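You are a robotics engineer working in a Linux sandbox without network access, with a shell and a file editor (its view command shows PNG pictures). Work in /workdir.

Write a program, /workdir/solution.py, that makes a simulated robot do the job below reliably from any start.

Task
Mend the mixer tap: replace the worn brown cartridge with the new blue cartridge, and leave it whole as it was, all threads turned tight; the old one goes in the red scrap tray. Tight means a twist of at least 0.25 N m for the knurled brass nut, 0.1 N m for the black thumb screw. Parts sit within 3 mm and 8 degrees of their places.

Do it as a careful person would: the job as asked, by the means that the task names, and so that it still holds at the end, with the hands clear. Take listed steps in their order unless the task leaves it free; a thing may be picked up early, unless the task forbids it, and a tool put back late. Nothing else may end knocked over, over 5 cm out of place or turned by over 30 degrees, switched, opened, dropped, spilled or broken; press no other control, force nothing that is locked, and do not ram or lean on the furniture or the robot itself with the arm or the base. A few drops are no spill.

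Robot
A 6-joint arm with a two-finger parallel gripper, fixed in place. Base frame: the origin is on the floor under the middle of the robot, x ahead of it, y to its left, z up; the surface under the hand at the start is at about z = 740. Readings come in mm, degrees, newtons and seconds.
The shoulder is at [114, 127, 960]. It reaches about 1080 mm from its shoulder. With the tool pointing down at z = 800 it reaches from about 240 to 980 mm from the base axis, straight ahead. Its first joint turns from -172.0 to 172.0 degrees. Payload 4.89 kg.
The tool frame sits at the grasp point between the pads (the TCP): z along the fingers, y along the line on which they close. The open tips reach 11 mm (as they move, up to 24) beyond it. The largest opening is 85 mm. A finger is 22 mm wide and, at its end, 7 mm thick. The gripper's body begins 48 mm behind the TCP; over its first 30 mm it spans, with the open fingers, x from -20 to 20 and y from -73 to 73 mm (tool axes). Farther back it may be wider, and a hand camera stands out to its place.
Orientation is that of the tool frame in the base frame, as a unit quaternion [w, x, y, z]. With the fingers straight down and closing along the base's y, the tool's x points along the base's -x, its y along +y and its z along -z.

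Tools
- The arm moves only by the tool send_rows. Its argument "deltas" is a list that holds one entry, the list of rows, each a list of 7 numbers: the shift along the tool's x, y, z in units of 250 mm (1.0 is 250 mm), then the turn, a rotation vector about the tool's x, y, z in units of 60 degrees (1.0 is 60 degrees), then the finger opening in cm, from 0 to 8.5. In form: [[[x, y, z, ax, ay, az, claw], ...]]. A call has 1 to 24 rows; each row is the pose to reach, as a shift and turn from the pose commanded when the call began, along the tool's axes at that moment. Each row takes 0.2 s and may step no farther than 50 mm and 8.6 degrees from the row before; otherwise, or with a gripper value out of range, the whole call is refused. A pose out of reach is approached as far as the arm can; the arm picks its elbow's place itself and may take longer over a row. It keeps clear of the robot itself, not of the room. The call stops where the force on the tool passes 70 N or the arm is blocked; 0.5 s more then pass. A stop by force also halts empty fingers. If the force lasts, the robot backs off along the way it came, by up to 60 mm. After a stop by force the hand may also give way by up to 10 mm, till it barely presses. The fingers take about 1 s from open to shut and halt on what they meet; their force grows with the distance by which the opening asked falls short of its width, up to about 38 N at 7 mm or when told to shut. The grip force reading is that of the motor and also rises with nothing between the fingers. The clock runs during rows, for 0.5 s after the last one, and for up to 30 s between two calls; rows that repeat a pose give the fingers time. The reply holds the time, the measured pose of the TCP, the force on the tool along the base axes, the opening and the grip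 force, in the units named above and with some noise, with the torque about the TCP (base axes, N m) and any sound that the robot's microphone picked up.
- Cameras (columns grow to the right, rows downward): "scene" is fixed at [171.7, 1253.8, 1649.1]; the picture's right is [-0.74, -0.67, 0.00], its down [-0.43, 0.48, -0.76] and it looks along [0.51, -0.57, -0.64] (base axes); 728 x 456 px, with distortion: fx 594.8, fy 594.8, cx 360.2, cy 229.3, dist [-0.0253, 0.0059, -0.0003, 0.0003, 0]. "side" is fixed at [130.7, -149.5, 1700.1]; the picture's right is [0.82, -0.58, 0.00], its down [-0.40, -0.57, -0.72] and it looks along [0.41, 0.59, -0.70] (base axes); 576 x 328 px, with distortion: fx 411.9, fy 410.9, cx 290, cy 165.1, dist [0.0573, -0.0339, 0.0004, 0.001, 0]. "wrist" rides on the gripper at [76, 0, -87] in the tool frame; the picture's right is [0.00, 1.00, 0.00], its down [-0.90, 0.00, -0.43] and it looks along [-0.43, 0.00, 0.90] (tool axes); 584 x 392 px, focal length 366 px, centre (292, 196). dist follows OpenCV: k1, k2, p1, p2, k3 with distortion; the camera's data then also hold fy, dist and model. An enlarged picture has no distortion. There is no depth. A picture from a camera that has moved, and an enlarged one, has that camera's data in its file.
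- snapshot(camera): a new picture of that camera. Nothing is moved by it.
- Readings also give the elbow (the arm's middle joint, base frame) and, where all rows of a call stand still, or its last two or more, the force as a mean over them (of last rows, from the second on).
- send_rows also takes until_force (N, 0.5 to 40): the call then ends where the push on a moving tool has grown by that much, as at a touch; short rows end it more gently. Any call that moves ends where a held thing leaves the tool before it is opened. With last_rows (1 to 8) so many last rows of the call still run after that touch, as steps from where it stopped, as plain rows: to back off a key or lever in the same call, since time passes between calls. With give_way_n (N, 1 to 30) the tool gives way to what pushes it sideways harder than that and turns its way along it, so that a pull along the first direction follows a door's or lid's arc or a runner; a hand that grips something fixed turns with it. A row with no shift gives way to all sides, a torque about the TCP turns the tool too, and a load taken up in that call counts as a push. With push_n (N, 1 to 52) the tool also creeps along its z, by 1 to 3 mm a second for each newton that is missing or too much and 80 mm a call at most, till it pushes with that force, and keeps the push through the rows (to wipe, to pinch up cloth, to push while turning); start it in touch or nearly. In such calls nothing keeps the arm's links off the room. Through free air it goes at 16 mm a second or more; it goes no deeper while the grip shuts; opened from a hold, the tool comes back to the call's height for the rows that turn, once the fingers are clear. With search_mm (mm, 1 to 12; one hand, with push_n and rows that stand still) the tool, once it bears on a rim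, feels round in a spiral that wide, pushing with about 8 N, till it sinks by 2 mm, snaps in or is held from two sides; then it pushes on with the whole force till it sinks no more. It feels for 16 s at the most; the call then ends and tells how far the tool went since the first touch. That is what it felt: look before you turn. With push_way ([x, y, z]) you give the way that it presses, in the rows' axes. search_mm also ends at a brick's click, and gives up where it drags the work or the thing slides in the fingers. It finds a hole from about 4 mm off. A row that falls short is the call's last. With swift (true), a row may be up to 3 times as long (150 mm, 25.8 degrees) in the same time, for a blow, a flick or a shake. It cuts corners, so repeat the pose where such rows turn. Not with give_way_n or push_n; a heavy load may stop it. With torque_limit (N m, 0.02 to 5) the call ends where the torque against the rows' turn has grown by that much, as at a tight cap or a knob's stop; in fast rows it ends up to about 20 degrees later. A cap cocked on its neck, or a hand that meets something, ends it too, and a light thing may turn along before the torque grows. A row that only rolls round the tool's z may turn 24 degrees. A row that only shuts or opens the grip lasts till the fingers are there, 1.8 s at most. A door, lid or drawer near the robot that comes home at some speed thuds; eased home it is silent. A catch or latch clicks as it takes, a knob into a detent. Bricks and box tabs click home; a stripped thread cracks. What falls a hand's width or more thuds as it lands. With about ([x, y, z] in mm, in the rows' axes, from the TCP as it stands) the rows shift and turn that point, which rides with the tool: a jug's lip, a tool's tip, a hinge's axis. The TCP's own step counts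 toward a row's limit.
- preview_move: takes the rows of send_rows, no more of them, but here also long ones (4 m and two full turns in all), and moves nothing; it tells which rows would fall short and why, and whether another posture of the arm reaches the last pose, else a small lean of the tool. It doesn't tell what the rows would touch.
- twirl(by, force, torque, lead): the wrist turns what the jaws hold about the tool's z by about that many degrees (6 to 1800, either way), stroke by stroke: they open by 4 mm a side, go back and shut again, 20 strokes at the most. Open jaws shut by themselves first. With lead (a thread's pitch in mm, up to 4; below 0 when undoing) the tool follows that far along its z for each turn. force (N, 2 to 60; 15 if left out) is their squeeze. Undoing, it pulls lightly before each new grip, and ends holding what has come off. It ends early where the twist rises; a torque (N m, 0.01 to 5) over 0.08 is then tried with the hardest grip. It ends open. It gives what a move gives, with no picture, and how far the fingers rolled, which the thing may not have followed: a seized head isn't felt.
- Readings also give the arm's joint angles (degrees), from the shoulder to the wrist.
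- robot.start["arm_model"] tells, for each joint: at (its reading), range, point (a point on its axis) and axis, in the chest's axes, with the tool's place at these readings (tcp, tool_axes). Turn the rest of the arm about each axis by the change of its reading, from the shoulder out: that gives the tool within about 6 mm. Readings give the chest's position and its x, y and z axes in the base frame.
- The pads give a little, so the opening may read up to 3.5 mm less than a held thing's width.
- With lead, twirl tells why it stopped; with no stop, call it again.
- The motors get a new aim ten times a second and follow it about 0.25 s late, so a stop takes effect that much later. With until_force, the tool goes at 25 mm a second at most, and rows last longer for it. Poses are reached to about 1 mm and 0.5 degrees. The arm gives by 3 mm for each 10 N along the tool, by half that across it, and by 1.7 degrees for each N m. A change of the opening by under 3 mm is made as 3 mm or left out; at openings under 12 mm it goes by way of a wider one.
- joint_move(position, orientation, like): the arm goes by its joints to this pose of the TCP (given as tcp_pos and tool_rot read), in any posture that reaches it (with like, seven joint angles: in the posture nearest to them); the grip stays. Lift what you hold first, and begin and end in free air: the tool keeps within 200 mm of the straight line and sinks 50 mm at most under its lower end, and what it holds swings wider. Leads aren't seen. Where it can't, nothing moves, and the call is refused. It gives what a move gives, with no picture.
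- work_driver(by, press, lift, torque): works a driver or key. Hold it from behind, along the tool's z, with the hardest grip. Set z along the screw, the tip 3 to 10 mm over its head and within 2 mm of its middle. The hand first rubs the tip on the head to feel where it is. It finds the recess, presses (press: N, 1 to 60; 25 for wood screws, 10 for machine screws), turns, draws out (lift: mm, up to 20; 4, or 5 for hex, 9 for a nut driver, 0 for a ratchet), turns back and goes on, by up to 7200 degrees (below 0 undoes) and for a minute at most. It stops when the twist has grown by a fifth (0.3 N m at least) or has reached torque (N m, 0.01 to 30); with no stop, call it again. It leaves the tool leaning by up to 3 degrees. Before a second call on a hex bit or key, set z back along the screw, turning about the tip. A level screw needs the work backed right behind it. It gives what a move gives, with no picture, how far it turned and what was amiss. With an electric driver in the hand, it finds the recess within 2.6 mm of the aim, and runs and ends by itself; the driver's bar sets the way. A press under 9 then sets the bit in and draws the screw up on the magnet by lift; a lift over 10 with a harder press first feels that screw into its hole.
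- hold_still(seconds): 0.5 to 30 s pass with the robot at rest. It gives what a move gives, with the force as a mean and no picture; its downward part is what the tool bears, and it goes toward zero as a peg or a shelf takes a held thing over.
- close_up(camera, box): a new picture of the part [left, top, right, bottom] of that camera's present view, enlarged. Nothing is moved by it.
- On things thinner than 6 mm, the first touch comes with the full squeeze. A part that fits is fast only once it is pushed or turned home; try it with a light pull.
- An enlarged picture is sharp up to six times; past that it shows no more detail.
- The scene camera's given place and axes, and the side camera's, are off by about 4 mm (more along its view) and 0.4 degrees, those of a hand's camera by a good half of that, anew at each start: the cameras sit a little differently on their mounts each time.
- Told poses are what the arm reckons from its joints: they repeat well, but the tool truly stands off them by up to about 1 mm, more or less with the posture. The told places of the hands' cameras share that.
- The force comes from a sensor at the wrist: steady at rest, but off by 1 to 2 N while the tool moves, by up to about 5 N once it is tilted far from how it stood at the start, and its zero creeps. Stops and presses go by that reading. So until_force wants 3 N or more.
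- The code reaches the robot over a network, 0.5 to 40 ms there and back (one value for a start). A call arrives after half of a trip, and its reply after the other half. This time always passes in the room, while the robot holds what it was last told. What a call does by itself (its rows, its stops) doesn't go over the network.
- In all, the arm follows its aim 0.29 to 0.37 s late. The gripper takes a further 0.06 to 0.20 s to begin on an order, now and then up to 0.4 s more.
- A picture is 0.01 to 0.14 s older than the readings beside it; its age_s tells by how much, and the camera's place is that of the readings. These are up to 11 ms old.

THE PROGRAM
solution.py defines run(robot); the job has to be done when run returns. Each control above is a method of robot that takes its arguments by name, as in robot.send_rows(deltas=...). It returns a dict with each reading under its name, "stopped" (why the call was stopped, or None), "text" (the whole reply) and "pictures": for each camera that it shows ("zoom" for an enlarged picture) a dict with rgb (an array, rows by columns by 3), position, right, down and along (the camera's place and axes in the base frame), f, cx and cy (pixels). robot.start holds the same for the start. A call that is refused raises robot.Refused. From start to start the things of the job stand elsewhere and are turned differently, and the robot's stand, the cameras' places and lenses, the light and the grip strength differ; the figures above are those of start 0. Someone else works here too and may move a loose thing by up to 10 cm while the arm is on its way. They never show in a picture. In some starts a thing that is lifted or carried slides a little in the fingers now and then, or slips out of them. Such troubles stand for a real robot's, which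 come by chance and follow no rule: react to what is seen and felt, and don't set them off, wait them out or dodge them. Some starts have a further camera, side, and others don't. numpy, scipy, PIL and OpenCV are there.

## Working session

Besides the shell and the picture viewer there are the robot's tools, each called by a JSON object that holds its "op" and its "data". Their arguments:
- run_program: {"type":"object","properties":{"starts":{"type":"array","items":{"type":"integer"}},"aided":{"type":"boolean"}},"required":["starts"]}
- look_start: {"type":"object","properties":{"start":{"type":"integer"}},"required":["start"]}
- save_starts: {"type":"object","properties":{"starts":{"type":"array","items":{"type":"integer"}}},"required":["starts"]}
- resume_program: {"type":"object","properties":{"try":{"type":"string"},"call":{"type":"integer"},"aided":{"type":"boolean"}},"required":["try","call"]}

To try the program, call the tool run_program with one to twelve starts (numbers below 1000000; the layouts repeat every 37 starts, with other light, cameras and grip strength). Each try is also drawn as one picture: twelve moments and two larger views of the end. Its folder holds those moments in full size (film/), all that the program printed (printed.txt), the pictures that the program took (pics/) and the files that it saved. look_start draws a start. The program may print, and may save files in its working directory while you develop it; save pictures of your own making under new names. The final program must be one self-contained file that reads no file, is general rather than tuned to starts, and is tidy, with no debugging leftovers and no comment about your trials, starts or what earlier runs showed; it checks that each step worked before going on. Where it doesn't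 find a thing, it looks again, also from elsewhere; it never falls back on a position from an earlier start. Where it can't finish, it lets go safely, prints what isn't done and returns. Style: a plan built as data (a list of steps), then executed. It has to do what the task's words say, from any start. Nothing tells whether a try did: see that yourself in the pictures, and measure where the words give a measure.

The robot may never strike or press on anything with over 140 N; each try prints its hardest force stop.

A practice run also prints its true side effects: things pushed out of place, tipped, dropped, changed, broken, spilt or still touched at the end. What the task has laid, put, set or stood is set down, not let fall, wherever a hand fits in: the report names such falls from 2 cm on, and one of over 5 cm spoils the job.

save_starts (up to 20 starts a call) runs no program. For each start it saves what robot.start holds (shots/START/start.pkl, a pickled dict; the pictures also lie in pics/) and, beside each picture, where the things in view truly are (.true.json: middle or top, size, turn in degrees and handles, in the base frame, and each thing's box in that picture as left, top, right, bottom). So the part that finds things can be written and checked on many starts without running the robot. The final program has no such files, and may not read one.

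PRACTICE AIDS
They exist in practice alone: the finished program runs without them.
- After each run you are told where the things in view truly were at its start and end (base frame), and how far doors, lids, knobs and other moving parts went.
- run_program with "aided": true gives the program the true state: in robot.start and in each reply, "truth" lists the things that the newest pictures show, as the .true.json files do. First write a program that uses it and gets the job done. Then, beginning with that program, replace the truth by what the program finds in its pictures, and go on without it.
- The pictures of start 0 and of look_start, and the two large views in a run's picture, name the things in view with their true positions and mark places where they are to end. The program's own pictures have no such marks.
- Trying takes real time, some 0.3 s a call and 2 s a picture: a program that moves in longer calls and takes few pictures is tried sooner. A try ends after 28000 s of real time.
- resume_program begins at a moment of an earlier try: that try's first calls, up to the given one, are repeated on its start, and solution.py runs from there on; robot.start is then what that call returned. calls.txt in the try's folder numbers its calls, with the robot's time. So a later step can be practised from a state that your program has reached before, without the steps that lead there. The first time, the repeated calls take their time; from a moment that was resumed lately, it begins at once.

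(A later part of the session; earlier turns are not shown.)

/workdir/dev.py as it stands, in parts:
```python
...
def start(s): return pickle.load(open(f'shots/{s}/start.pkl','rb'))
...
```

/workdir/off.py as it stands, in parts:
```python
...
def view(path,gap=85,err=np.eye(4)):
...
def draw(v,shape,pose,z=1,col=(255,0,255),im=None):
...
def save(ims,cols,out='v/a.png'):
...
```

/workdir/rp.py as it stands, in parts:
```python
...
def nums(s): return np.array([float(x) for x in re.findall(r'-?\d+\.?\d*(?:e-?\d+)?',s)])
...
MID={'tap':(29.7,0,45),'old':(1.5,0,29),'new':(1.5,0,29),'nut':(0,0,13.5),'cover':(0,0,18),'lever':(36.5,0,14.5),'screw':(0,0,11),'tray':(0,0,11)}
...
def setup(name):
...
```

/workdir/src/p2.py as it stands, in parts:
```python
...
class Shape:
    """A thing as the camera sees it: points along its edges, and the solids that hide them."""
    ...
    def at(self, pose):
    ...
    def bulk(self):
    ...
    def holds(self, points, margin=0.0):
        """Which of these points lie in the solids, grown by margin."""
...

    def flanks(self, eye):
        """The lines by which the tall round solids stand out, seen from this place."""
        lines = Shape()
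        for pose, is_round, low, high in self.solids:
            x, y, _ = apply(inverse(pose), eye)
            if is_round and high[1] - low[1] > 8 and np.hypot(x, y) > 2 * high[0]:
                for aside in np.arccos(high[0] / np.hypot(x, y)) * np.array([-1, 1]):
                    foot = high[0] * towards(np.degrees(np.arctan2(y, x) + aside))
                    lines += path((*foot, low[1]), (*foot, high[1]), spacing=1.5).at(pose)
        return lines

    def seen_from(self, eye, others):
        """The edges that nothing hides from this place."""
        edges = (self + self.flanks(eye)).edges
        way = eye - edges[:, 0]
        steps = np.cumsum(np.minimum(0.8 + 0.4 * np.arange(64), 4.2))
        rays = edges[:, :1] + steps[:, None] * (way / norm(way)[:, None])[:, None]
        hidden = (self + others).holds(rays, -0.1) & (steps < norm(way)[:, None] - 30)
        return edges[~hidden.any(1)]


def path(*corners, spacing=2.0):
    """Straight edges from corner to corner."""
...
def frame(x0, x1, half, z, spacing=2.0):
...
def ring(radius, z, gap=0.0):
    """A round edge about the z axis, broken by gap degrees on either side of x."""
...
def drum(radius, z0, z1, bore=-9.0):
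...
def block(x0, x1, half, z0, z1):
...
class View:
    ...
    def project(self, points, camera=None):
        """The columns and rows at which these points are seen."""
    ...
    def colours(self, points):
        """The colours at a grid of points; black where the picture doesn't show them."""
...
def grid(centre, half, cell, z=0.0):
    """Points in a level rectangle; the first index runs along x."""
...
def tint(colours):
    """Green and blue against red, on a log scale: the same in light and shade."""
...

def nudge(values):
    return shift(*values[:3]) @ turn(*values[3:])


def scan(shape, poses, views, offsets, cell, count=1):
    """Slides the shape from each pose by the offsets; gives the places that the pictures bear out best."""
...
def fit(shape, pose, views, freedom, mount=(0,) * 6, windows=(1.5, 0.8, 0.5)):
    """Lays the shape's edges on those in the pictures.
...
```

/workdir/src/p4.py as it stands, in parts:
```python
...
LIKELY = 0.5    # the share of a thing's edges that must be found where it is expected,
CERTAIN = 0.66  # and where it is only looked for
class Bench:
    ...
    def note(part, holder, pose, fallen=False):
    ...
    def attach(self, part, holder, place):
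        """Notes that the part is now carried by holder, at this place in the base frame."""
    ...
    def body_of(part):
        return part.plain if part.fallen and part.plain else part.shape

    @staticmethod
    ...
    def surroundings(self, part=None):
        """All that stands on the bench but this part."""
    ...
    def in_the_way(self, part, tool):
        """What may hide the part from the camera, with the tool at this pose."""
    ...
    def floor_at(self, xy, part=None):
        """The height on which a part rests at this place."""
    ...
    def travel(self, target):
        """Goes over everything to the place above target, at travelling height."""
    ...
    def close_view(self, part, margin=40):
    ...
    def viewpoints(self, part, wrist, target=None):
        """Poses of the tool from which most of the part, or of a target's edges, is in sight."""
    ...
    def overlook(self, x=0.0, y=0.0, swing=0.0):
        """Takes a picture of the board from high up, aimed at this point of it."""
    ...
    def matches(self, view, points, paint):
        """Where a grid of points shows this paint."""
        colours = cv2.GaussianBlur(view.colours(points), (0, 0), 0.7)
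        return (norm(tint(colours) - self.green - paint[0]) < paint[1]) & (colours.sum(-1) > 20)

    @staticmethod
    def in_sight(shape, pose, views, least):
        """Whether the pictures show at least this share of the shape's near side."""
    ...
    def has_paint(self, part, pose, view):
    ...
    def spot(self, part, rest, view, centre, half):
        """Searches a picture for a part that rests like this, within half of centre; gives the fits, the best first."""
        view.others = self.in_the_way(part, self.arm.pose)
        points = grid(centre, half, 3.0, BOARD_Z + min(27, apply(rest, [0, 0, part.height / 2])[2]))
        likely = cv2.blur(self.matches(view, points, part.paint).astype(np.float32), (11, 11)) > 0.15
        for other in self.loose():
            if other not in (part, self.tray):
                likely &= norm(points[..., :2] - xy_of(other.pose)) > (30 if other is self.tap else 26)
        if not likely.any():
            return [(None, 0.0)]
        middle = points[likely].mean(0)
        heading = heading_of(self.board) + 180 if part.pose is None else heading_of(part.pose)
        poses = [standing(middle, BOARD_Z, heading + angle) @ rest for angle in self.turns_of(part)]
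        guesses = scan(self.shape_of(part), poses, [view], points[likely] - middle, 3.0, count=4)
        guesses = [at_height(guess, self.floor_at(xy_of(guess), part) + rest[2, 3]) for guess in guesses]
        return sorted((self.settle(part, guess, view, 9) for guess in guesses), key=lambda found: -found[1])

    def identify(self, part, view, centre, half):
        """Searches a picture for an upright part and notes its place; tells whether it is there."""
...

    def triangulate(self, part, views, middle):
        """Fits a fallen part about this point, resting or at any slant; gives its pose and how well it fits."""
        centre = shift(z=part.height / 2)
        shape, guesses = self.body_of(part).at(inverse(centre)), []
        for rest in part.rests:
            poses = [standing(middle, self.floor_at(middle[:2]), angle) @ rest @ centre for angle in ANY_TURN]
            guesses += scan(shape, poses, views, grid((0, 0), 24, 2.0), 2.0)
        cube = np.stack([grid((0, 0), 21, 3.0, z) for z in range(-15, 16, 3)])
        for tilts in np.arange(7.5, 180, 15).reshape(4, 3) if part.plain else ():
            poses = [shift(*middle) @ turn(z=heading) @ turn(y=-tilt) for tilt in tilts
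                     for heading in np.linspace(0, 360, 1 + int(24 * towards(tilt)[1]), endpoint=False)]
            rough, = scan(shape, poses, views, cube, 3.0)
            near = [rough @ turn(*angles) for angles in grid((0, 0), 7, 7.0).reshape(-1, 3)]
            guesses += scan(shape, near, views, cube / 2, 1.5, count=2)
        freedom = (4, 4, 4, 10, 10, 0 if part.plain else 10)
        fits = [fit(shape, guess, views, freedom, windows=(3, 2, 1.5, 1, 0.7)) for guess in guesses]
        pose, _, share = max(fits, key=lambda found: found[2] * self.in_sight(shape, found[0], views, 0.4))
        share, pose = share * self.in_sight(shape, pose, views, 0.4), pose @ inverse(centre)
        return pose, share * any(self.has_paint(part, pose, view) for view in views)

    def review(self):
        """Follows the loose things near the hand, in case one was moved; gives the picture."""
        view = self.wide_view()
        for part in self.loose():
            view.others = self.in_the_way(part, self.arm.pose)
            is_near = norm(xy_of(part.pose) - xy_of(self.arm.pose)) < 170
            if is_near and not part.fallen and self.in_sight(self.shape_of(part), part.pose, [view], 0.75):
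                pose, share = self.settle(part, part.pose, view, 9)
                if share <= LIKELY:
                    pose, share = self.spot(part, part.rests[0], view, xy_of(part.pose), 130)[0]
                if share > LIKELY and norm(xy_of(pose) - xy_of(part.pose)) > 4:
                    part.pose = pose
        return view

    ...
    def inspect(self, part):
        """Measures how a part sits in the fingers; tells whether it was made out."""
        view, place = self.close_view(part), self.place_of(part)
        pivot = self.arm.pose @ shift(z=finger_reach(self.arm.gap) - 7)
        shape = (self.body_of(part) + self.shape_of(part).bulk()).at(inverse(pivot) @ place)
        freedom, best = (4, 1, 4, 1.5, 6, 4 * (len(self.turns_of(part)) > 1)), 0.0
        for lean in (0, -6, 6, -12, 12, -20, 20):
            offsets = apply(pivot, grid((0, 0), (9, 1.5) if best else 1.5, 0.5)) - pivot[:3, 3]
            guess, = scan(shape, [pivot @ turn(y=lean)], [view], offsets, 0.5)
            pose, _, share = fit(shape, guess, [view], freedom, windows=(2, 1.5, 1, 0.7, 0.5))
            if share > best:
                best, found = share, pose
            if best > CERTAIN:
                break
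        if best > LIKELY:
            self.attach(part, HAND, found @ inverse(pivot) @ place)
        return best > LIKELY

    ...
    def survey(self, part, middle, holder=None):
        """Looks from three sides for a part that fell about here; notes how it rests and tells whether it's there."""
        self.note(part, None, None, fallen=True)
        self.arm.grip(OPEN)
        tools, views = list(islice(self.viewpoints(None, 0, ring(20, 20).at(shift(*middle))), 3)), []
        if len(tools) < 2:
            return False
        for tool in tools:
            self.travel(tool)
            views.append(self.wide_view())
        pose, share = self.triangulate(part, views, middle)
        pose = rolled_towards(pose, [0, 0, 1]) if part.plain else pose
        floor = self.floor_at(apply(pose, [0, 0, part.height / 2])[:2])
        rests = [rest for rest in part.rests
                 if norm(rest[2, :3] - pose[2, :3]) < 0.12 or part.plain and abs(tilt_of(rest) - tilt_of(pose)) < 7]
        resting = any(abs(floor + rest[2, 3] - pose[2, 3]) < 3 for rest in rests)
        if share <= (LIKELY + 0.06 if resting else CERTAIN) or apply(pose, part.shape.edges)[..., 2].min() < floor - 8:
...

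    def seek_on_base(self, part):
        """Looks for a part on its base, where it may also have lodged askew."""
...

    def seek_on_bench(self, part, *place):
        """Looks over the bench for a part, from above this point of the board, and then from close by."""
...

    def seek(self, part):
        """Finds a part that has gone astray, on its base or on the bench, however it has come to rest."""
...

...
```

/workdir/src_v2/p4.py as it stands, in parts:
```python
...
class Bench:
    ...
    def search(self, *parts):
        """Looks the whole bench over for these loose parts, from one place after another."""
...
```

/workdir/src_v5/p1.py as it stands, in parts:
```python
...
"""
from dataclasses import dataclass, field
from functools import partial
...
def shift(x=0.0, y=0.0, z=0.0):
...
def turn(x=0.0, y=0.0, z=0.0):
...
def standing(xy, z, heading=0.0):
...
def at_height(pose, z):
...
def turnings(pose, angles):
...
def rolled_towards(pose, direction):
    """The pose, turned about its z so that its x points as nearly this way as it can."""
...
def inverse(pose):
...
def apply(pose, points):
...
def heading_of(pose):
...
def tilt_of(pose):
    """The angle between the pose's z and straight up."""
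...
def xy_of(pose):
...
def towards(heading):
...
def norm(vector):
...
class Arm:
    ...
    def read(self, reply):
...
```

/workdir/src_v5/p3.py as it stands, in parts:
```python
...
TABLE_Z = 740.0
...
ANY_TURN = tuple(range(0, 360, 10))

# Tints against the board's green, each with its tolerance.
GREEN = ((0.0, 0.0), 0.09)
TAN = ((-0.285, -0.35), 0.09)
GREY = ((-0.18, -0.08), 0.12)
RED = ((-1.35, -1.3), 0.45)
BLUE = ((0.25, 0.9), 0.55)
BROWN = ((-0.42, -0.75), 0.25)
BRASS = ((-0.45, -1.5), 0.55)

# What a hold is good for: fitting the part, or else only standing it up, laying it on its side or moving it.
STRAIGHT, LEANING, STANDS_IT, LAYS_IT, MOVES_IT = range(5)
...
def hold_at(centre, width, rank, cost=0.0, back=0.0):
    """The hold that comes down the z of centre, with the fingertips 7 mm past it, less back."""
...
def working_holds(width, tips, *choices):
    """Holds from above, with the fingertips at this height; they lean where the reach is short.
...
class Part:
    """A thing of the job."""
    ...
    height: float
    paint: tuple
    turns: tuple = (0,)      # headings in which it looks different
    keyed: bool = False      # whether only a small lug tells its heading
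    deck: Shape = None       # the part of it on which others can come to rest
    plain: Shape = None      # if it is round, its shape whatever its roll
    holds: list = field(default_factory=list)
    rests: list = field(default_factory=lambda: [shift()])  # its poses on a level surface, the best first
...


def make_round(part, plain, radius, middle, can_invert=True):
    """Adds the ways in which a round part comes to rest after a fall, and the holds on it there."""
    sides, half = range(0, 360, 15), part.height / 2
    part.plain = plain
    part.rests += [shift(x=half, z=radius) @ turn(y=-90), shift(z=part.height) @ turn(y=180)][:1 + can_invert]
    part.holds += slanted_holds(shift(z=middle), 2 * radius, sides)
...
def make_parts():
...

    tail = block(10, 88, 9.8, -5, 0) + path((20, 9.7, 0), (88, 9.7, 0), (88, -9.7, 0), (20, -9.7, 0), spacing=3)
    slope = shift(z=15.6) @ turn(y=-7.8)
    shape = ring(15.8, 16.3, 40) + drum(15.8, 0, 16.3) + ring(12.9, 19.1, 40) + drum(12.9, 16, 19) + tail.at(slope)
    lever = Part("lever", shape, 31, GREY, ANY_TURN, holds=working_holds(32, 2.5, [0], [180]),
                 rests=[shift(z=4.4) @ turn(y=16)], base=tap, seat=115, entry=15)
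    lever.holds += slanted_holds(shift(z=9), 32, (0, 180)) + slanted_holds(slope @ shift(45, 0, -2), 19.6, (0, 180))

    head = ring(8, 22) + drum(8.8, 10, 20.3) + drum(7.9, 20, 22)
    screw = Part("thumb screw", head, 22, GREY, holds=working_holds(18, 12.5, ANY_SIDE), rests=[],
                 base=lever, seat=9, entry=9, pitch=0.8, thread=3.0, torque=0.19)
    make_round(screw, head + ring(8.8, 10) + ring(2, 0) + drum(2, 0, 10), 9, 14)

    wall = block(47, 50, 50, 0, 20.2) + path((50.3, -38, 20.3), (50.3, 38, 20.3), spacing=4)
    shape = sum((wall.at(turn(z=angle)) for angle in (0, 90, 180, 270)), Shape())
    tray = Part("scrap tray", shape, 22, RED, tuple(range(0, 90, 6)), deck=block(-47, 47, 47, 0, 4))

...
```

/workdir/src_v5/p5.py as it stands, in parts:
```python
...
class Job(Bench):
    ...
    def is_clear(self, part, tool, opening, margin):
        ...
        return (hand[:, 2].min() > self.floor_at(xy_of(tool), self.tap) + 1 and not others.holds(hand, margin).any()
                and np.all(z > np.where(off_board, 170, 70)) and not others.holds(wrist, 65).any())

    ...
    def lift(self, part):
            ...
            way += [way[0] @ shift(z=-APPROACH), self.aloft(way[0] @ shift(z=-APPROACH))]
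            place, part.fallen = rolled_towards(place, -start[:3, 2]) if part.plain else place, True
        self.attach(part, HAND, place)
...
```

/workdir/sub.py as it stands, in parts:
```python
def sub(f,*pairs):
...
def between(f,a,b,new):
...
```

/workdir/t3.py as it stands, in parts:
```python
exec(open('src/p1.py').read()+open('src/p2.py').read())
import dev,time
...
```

View /workdir/v/a.png

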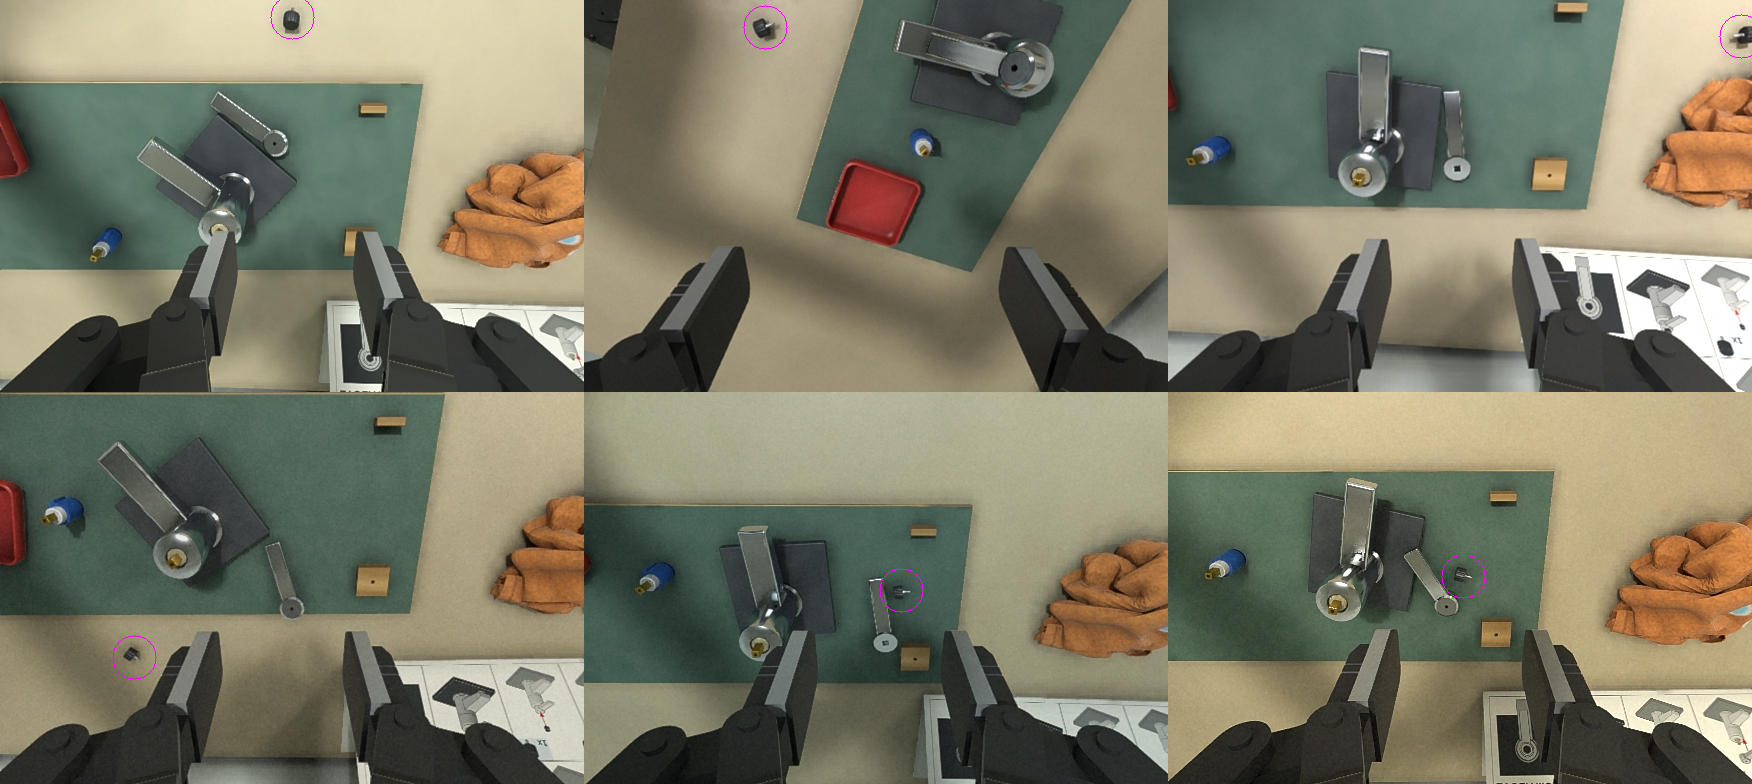

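```bash
cd /workdir && cp -r src src_v6 && python3 - <<'E'
from sub import *
sub('src/p2.py','''        edges = (self + self.flanks(eye)).edges
        way = eye - edges[:, 0]
        steps = np.cumsum(np.minimum(0.8 + 0.4 * np.arange(64), 4.2))
        rays = edges[:, :1] + steps[:, None] * (way / norm(way)[:, None])[:, None]
        hidden = (self + others).holds(rays, -0.1) & (steps < norm(way)[:, None] - 30)
        return edges[~hidden.any(1)]
''','''        edges = (self + self.flanks(eye)).edges
        return edges[~(self + others).hides(edges[:, 0], eye)]
''','''    def flanks(self, eye):''','''    def hides(self, points, eye):
        """Which of these points the solids hide from this place."""
        way = eye - points
        steps = np.cumsum(np.minimum(0.8 + 0.4 * np.arange(64), 4.2))
        rays = points[:, None] + steps[:, None] * (way / norm(way)[:, None])[:, None]
        return np.any(self.holds(rays, -0.1) & (steps < norm(way)[:, None] - 30), 1)

    def flanks(self, eye):''')
sub('src/p3.py',
'''    plain: Shape = None      # if it is round, its shape whatever its roll
''','''    plain: Shape = None      # its shape once it has fallen, seen from any side
    is_round: bool = False   # whether that shape is the same whatever its roll
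    slants: tuple = ()       # groups of angles at which it may lodge
    tip: tuple = None        # the end of its tail, over which it can be swung upright
''','''    part.plain = plain
''','''    part.plain, part.is_round, part.slants = plain, True, np.arange(7.5, 180, 15).reshape(4, 3)
''')
between('src/p3.py','    tail = block(10, 88','    head = ring(8, 22)','''    tail = block(10, 88, 9.8, -5, 0) + path((20, 9.7, 0), (88, 9.7, 0), (88, -9.7, 0), (20, -9.7, 0), spacing=3)
    slope = shift(z=15.6) @ turn(y=-7.8)
    shape = ring(15.8, 16.3, 40) + drum(15.8, 0, 16.3) + ring(12.9, 19.1, 40) + drum(12.9, 16, 19) + tail.at(slope)
    underside = ring(15.8, 0) + frame(-4.3, 4.3, 4.3, 0) + Shape(tail.edges).at(slope @ shift(z=-5))
    rests = [shift(z=4.4) @ turn(y=16), shift(z=20.2) @ turn(y=185.5),
             *(shift(z=15.8) @ turn(y=4) @ turn(x=roll) for roll in (90, -90))]
    lever = Part("lever", shape, 31, GREY, ANY_TURN, plain=shape + underside, slants=((-60, -50, -40), (-30, -15, 0)),
                 tip=(88, 0, 22.5), holds=working_holds(32, 2.5, [0], [180]), rests=rests, base=tap, seat=115, entry=15)
    uses = {**dict.fromkeys(range(-60, 31, 15), STANDS_IT), **dict.fromkeys(range(135, 211, 15), MOVES_IT)}
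    lever.holds += [hold_at(centre @ turn(y=slant) @ turn(z=side), width, rank, cost, back)
                    for centre, width, cost in ((shift(z=9), 32, 0), (slope @ shift(40, 0, -2), 19.6, 10))
                    for slant, rank in uses.items() for side in (0, 180) for back in (0, 4)]
    lever.holds += [hold_at(shift(z=6) @ turn(y=-135) @ turn(z=side), 32, LAYS_IT, back=2) for side in (0, 180)]

''')
sub('src/p3.py','''    make_round(screw, head + ring(8.8, 10) + ring(2, 0) + drum(2, 0, 10), 9, 14)
''','''    make_round(screw, head + ring(8.8, 10) + ring(2, 0) + drum(2, 0, 10), 9, 14)
    screw.rests.append(shift(x=9, z=1.6) @ turn(y=-53))
''','''    screw = Part("thumb screw", head, 22, GREY,''','''    screw = Part("thumb screw", head, 22, BLACK,''',
'''# Tints against the board's green, each with its tolerance.
GREEN = ((0.0, 0.0), 0.09)
TAN = ((-0.285, -0.35), 0.09)
GREY = ((-0.18, -0.08), 0.12)
RED = ((-1.35, -1.3), 0.45)
BLUE = ((0.25, 0.9), 0.55)
BROWN = ((-0.42, -0.75), 0.25)
BRASS = ((-0.45, -1.5), 0.55)
''','''# A tint against the board's green, its tolerance, and the most brightness against the picture's.
Paint = namedtuple("Paint", "tint tolerance brightest", defaults=[np.inf])
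GREEN = Paint((0.0, 0.0), 0.09)
TAN = Paint((-0.285, -0.35), 0.09)
GREY = Paint((-0.18, -0.08), 0.12)
BLACK = Paint((-0.19, -0.09), 0.14, 0.9)
RED = Paint((-1.35, -1.3), 0.45)
BLUE = Paint((0.25, 0.9), 0.55)
BROWN = Paint((-0.42, -0.75), 0.25)
BRASS = Paint((-0.45, -1.5), 0.55)
''','    paint: tuple\n','    paint: Paint\n')
sub('src/p1.py','from dataclasses import','from collections import namedtuple\nfrom dataclasses import')
sub('src/p4.py','''        return (norm(tint(colours) - self.green - paint[0]) < paint[1]) & (colours.sum(-1) > 20)
''','''        light = colours.mean(-1)
        return ((norm(tint(colours) - self.green - paint.tint) < paint.tolerance)
                & (light > 7) & (light < paint.brightest * view.rgb.mean()))
''','''        return part.plain if part.fallen and part.plain else part.shape
''','''        return part.plain if part.fallen else part.shape
''','''        likely = cv2.blur(self.matches(view, points, part.paint).astype(np.float32), (11, 11)) > 0.15
''','''        painted, eye = self.matches(view, points, part.paint), view.camera[:3, 3]
        painted[painted] = ~view.others.hides(0.95 * points[painted] + 0.05 * eye, eye)
        likely = cv2.blur(painted.astype(np.float32), (11, 11)) > 0.1
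''')
between('src/p4.py','    def triangulate(','    def review','''    def guesses(self, part, shape, views, middle):
        """Rough poses of a fallen part's centre about this point, resting or at a slant."""
        for rest in part.rests:
            rest = rest @ shift(z=part.height / 2)
            level = at_height(rest, self.floor_at(middle[:2]) + rest[2, 3])
            level[:2, 3] = middle[:2]
            yield from scan(shape, turnings(level, ANY_TURN), views, grid((0, 0), 24, 2.0), 2.0)
        cube = np.stack([grid((0, 0), 21, 3.0, z) for z in range(-15, 16, 3)])
        for tilts in part.slants:
            poses = [shift(*middle) @ turn(z=heading) @ turn(y=-tilt) for tilt in tilts for heading in
                     np.linspace(0, 360, 1 + int(24 * towards(tilt)[1]) if part.is_round else 36, endpoint=False)]
            rough, = scan(shape, poses, views, cube, 3.0)
            near = [rough @ turn(*angles) for angles in grid((0, 0), 7, 7.0).reshape(-1, 3)]
            yield from scan(shape, near, views, cube / 2, 1.5, count=2)

    def is_resting(self, part, pose):
        """Whether a part at this pose lies as it would on the level surface below it."""
        floor = self.floor_at(apply(pose, [0, 0, part.height / 2])[:2])
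        return any(abs(floor + rest[2, 3] - pose[2, 3]) < 3 and abs(tilt_of(rest) - tilt_of(pose)) < 7
                   and (part.is_round or norm(rest[2, :3] - pose[2, :3]) < 0.12) for rest in part.rests)

    def triangulate(self, part, views, middle):
        """The pose of a fallen part about this point, if the pictures bear one out; else None."""
        centre, others = shift(z=part.height / 2), self.surroundings(part)
        shape, best, found = part.plain.at(inverse(centre)), 0.0, None
        freedom = (4, 4, 4, 10, 10, 0 if part.is_round else 10)
        for guess in self.guesses(part, shape, views, middle):
            pose, _, share = fit(shape, guess, views, freedom, windows=(3, 2, 1.5, 1, 0.7))
            pose, points = pose @ inverse(centre), apply(pose, shape.edges[:, 0])
            margin = share - (LIKELY + 0.06 if self.is_resting(part, pose) else CERTAIN)
            has_room = points[:, 2].min() > TABLE_Z - 3 and others.holds(points, -2).mean() < 0.05
            if (margin > best and has_room and self.in_sight(part.plain, pose, views, 0.4)
                    and any(self.has_paint(part, pose, view) for view in views)):
                best, found = margin, pose
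        return found

''')
between('src/p4.py','        pose, share = self.triangulate(part, views, middle)','    def seek_on_base','''        pose = self.triangulate(part, views, middle)
        if pose is None:
            return False
        if tilt_of(pose) < 45 and self.is_resting(part, pose):
            self.note(part, None, standing(xy_of(pose), self.floor_at(xy_of(pose)), heading_of(pose)) @ part.rests[0])
        else:
            self.attach(part, holder, rolled_towards(pose, [0, 0, 1]) if part.is_round else pose)
        return True

''')
between('src/p4.py','    def seek_on_bench','    def seek(self','''    def leads(self, part, view):
        """Poses at which a picture of the bench may show the part, the likeliest first."""
        found, leads = [], []
        for rest in part.rests:
            self.note(part, None, None, fallen=tilt_of(rest) > 45)
            found += self.spot(part, rest, view, xy_of(self.board), (330, 480))
        for pose, share in sorted(found, key=lambda each: -each[1]):
            if share > LIKELY / 2 and all(norm(xy_of(pose) - xy_of(lead)) > 30 for lead in leads):
                leads.append(pose)
        return leads

    def seek_on_bench(self, part, *place):
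        """Looks over the bench for a part, from above this point of the board, and then from close by."""
        self.note(part, None, None)
        leads = self.leads(part, self.overlook(*place))
        if part.holds:
            return any(self.survey(part, apply(lead, [0, 0, part.height / 2])) for lead in leads[:2])
        for lead in leads[:1]:
            self.note(part, None, lead)
            self.travel(next(self.viewpoints(part, 0), self.arm.aim))
            return self.identify(part, self.close_view(part, 110), xy_of(lead), 36)
        return False

''')
sub('src/p4.py','''            offsets = apply(pivot, grid((0, 0), (9, 1.5) if best else 1.5, 0.5)) - pivot[:3, 3]
''','''            slides = [grid((0, 0), (9, 0.5), 0.5, z) for z in range(-9, 10, 3)] if best else grid((0, 0), 1.5, 0.5)
            offsets = apply(pivot, slides) - pivot[:3, 3]
''','''        for lean in (0, -6, 6, -12, 12, -20, 20):''','''        for lean in (0, 0, -6, 6, -12, 12, -20, 20):''','''            if best > CERTAIN:
                break''','''            if best > 0.82:
                break''')
sub('src/p5.py','rolled_towards(place, -start[:3, 2]) if part.plain else place','rolled_towards(place, -start[:3, 2]) if part.is_round else place',
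'np.where(off_board, 170, 70)','np.where(off_board, 140, 70)')
E
cat > e5.py <<'E'
exec(open('rp.py').read())
import sys
for s in (51,52,54,55,57,61):
    j,L,P=setup(f'026_start{s}')
    for key,pat,n0 in (('lever','tap lever',0),('screw','black thumb screw',0)):
        ms=list(re.finditer(r'#(\d+) +TRUTH '+pat+r' .* -> \[([^\]]*)\] (\S+) (\S+)',L)); m=[m for m in ms if int(m[1])<80][-1]; c=nums(m[2]); p=j.parts[key]
        if key=='lever':
            j.note(j.parts['screw'],None,None); j.note(p,None,None)
        for k in sorted(P):
            if 'wrist' not in P[k] or k<int(m[1]): continue
            v=view(P[k],85,j.error); q=v.project(c); j.arm.pose=v.tool; j.arm.gap=85
            if v.tool[2,3]>1090 and 10<q[0]<574 and 10<q[1]<300:
                t=time.time(); ls=j.leads(p,v); print(s,key,c,m[4],f'{time.time()-t:.0f}s',[(round(norm(apply(l,MID[key])[:2]-c[:2])),round(tilt_of(l))) for l in ls],flush=True)
                if key=='lever' and ls: j.note(p,None,ls[0],tilt_of(ls[0])>45)
                break
E
python3 e5.py
```

```text
51 lever [637. 400. 757.] 16 17s [(1, 16), (417, 90), (263, 90), (404, 90), (405, 16), (452, 175), (272, 174), (228, 16)]
51 screw [519. 441. 748.] 53 8s [(7, 53), (479, 90), (467, 90), (552, 53), (288, 90)]
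52 lever [781. 215. 856.] 52 16s [(9, 16), (38, 174), (392, 90), (388, 16), (444, 90), (373, 16)]
52 screw [584. 138. 749.] 89 8s [(3, 180), (501, 90), (543, 90), (437, 180), (402, 53)]
54 lever [709. 466. 758.] 174 16s [(2, 175), (299, 16), (231, 90), (235, 90), (260, 16), (244, 90), (263, 90), (352, 175)]
54 screw [574. 774. 749.] 90 7s [(401, 180), (325, 90), (349, 180), (357, 53), (383, 180), (499, 180)]
55 lever [788. 539. 757.] 16 16s [(2, 16), (202, 16), (171, 90), (180, 90), (163, 175), (189, 90)]
55 screw [915. 321. 749.] 90 8s [(538, 53), (370, 53), (9, 180), (315, 180), (58, 53), (378, 90), (118, 90)]
57 lever [858. 550. 758.] 174 16s [(1, 175), (220, 174), (283, 90), (151, 90), (242, 90), (282, 16), (183, 175)]
57 screw [823. 576. 758.] 90 10s [(370, 53), (212, 53), (180, 53), (295, 90), (164, 90), (165, 180), (305, 90), (101, 180), (318, 90)]
61 lever [726. 481. 763.] 2 17s [(301, 16), (2, 16), (302, 90), (271, 90), (260, 90), (177, 175)]
61 screw [719. 521. 758.] 90 9s [(367, 53), (47, 53), (307, 90), (135, 180), (349, 90), (210, 53)]
```

```bash
cd /workdir && cat > e6.py <<'E'
exec(open('rp.py').read())
ims=[]
for s,k,c in ((54,76,(574,774)),(55,80,(915,321)),(57,76,(823,576)),(61,73,(719,521))):
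    j,L,P=setup(f'026_start{s}'); p=j.parts['screw']; j.note(p,None,None); j.note(j.parts['lever'],None,None)
    v=view(P[k],85,j.error); j.arm.pose=v.tool; j.arm.gap=85; v.others=j.in_the_way(p,v.tool)
    pts=grid(xy_of(j.board),(330,480),3.0,758); col=v.colours(pts).astype(np.uint8)
    pa=j.matches(v,pts,BLACK); eye=v.camera[:3,3]; pa[pa]=~v.others.hides(.95*pts[pa]+.05*eye,eye)
    be=j.matches(v,pts,GREEN)|j.matches(v,pts,TAN)
    m=np.zeros_like(col); m[be]=(0,90,0); m[pa]=(255,0,255)
    q=((np.array(c)-pts[0,0,:2])/3).astype(int)
    for im in (col,m): cv2.circle(im,(int(q[1]),int(q[0])),10,(255,255,0),1); ims.append(cv2.resize(im,None,fx=1.4,fy=1.4))
save(ims,4)
E
python3 e6.py
```

```text
(no output)
```

View /workdir/v/a.png

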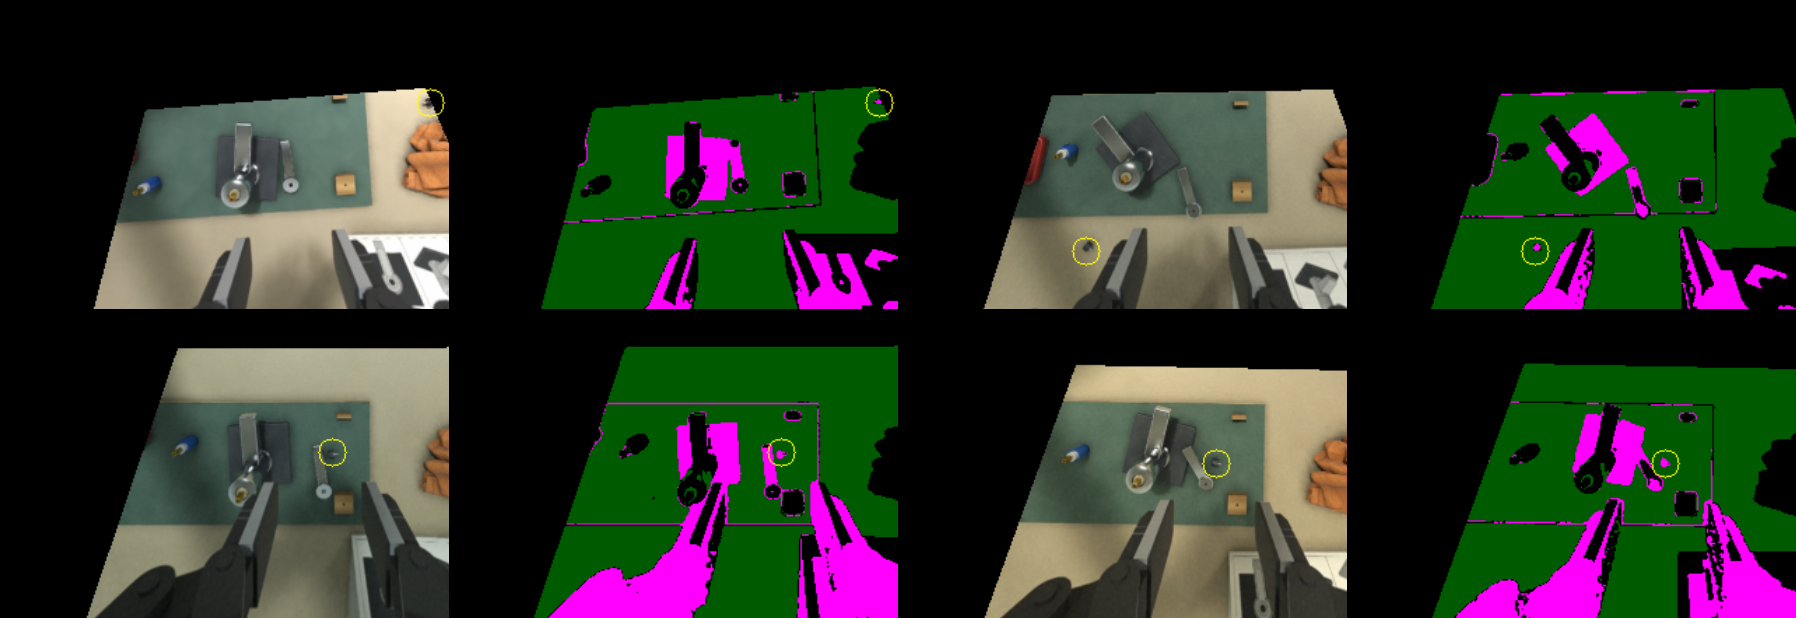

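```bash
cd /workdir && python3 - <<'E'
from sub import *
sub('src/p4.py','''        painted, eye = self.matches(view, points, part.paint), view.camera[:3, 3]
        painted[painted] = ~view.others.hides(0.95 * points[painted] + 0.05 * eye, eye)
        likely = cv2.blur(painted.astype(np.float32), (11, 11)) > 0.1
''','''        painted = self.matches(view, points, part.paint)
        if part.paint is BLACK:
            painted[painted] = ~view.others.hides(points[painted], view.camera[:3, 3])
            likely = specks(painted)
        else:
            likely = cv2.blur(painted.astype(np.float32), (11, 11)) > 0.15
''')
sub('src/p2.py','''def nudge(values):''','''def specks(mask):
    """The small patches of a mask."""
    solid = cv2.morphologyEx(mask.astype(np.uint8), cv2.MORPH_OPEN, np.ones((3, 3)))
    _, labels, stats, _ = cv2.connectedComponentsWithStats(solid)
    return stats[labels, cv2.CC_STAT_AREA] < 80


def nudge(values):''')
E
python3 e5.py | grep screw
cat > e.py <<'E'
exec(open('rp.py').read())
import sys
T=(('026_start52',90,'lever'),('026_start56',113,'lever'),('026_start58',90,'lever'),('026_start54',86,'lever'),('026_start57',85,'lever'),('026_start61',440,'lever'),('026_start53',117,'lever'),('026_start57',115,'lever'),('026_start60',123,'screw'),('026_start51',118,'screw'),('026_start55',158,'screw'),('025_start44',372,'cover'))
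ims=[]
for r,n,key in T[int(sys.argv[1])::2]:
    j,L,P=setup(r)
    for k in {'lever':['lever','screw'],'screw':['screw','lever'],'cover':['cover','lever','screw','new']}[key]: j.note(j.parts[k],None,None)
    ns=[k for k in sorted(P) if k<=n and 'zoom' not in P[k]][-3:]
    mid=nums(re.search(r'#%d +triangulate 3 \[([^\]]*)\]'%n,L)[1])
    V=[view(P[k],85,j.error) for k in ns]
    for v in V: v.others=(v.others+j.surroundings()).bulk()
    p=j.parts[key]; p.fallen=True; t0=time.time()
    pose=j.triangulate(p,V,mid)
    if pose is None: print(r,key,None); continue
    share=fit(p.plain,pose,V,(1,1,1,1,1,0),windows=(.7,))[2]
    print(r,key,f'{time.time()-t0:.0f}s',round(share,2),round(tilt_of(pose)),apply(pose,MID[key]),j.is_resting(p,pose),flush=True)
    c=V[0].project(apply(pose,MID[key])); x,y=int(np.clip(c[0]-90,0,584-180)),int(np.clip(c[1]-90,0,392-180))
    ims.append(draw(V[0],p.plain,pose,2)[2*y:2*y+360,2*x:2*x+360])
save(ims,5,f'v/a{sys.argv[1]}.png')
E
(python3 e.py 0 & python3 e.py 1; wait); python3 -c "
import cv2,numpy as np
cv2.imwrite('v/a.png',np.vstack([cv2.imread(f'v/a{k}.png')[:360] for k in (0,1)]))"
```

```text
51 screw [519. 441. 748.] 53 7s [(5, 90), (318, 90), (434, 53), (561, 180)]
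52 screw [584. 138. 749.] 89 4s [(3, 180), (373, 53), (350, 90), (309, 90), (341, 53)]
54 screw [574. 774. 749.] 90 5s [(445, 53)]
55 screw [915. 321. 749.] 90 5s [(3, 90), (262, 53), (314, 53), (118, 90)]
57 screw [823. 576. 758.] 90 7s [(5, 180), (265, 90), (154, 53)]
61 screw [719. 521. 758.] 90 7s [(304, 90), (241, 90), (48, 53), (153, 90), (125, 90), (59, 53)]
026_start56 lever 48s 0.74 54 [753.39 285.75 854.94] False
026_start52 lever 48s 0.72 52 [780.69 215.17 855.18] False
026_start58 lever 48s 0.75 50 [766.9  479.37 855.77] False
026_start54 lever 51s 0.77 174 [708.57 467.44 758.99] True
026_start57 lever 49s 0.77 173 [858.31 549.58 759.2 ] True
026_start53 lever 42s 0.85 2 [724.94 443.11 761.19] False
026_start60 screw 20s 0.74 88 [756.9  622.79 757.99] True
026_start55 screw None
026_start61 lever None
026_start57 lever None
026_start51 screw None
025_start44 cover 38s 0.61 90 [737.4  211.96 772.23] True
```

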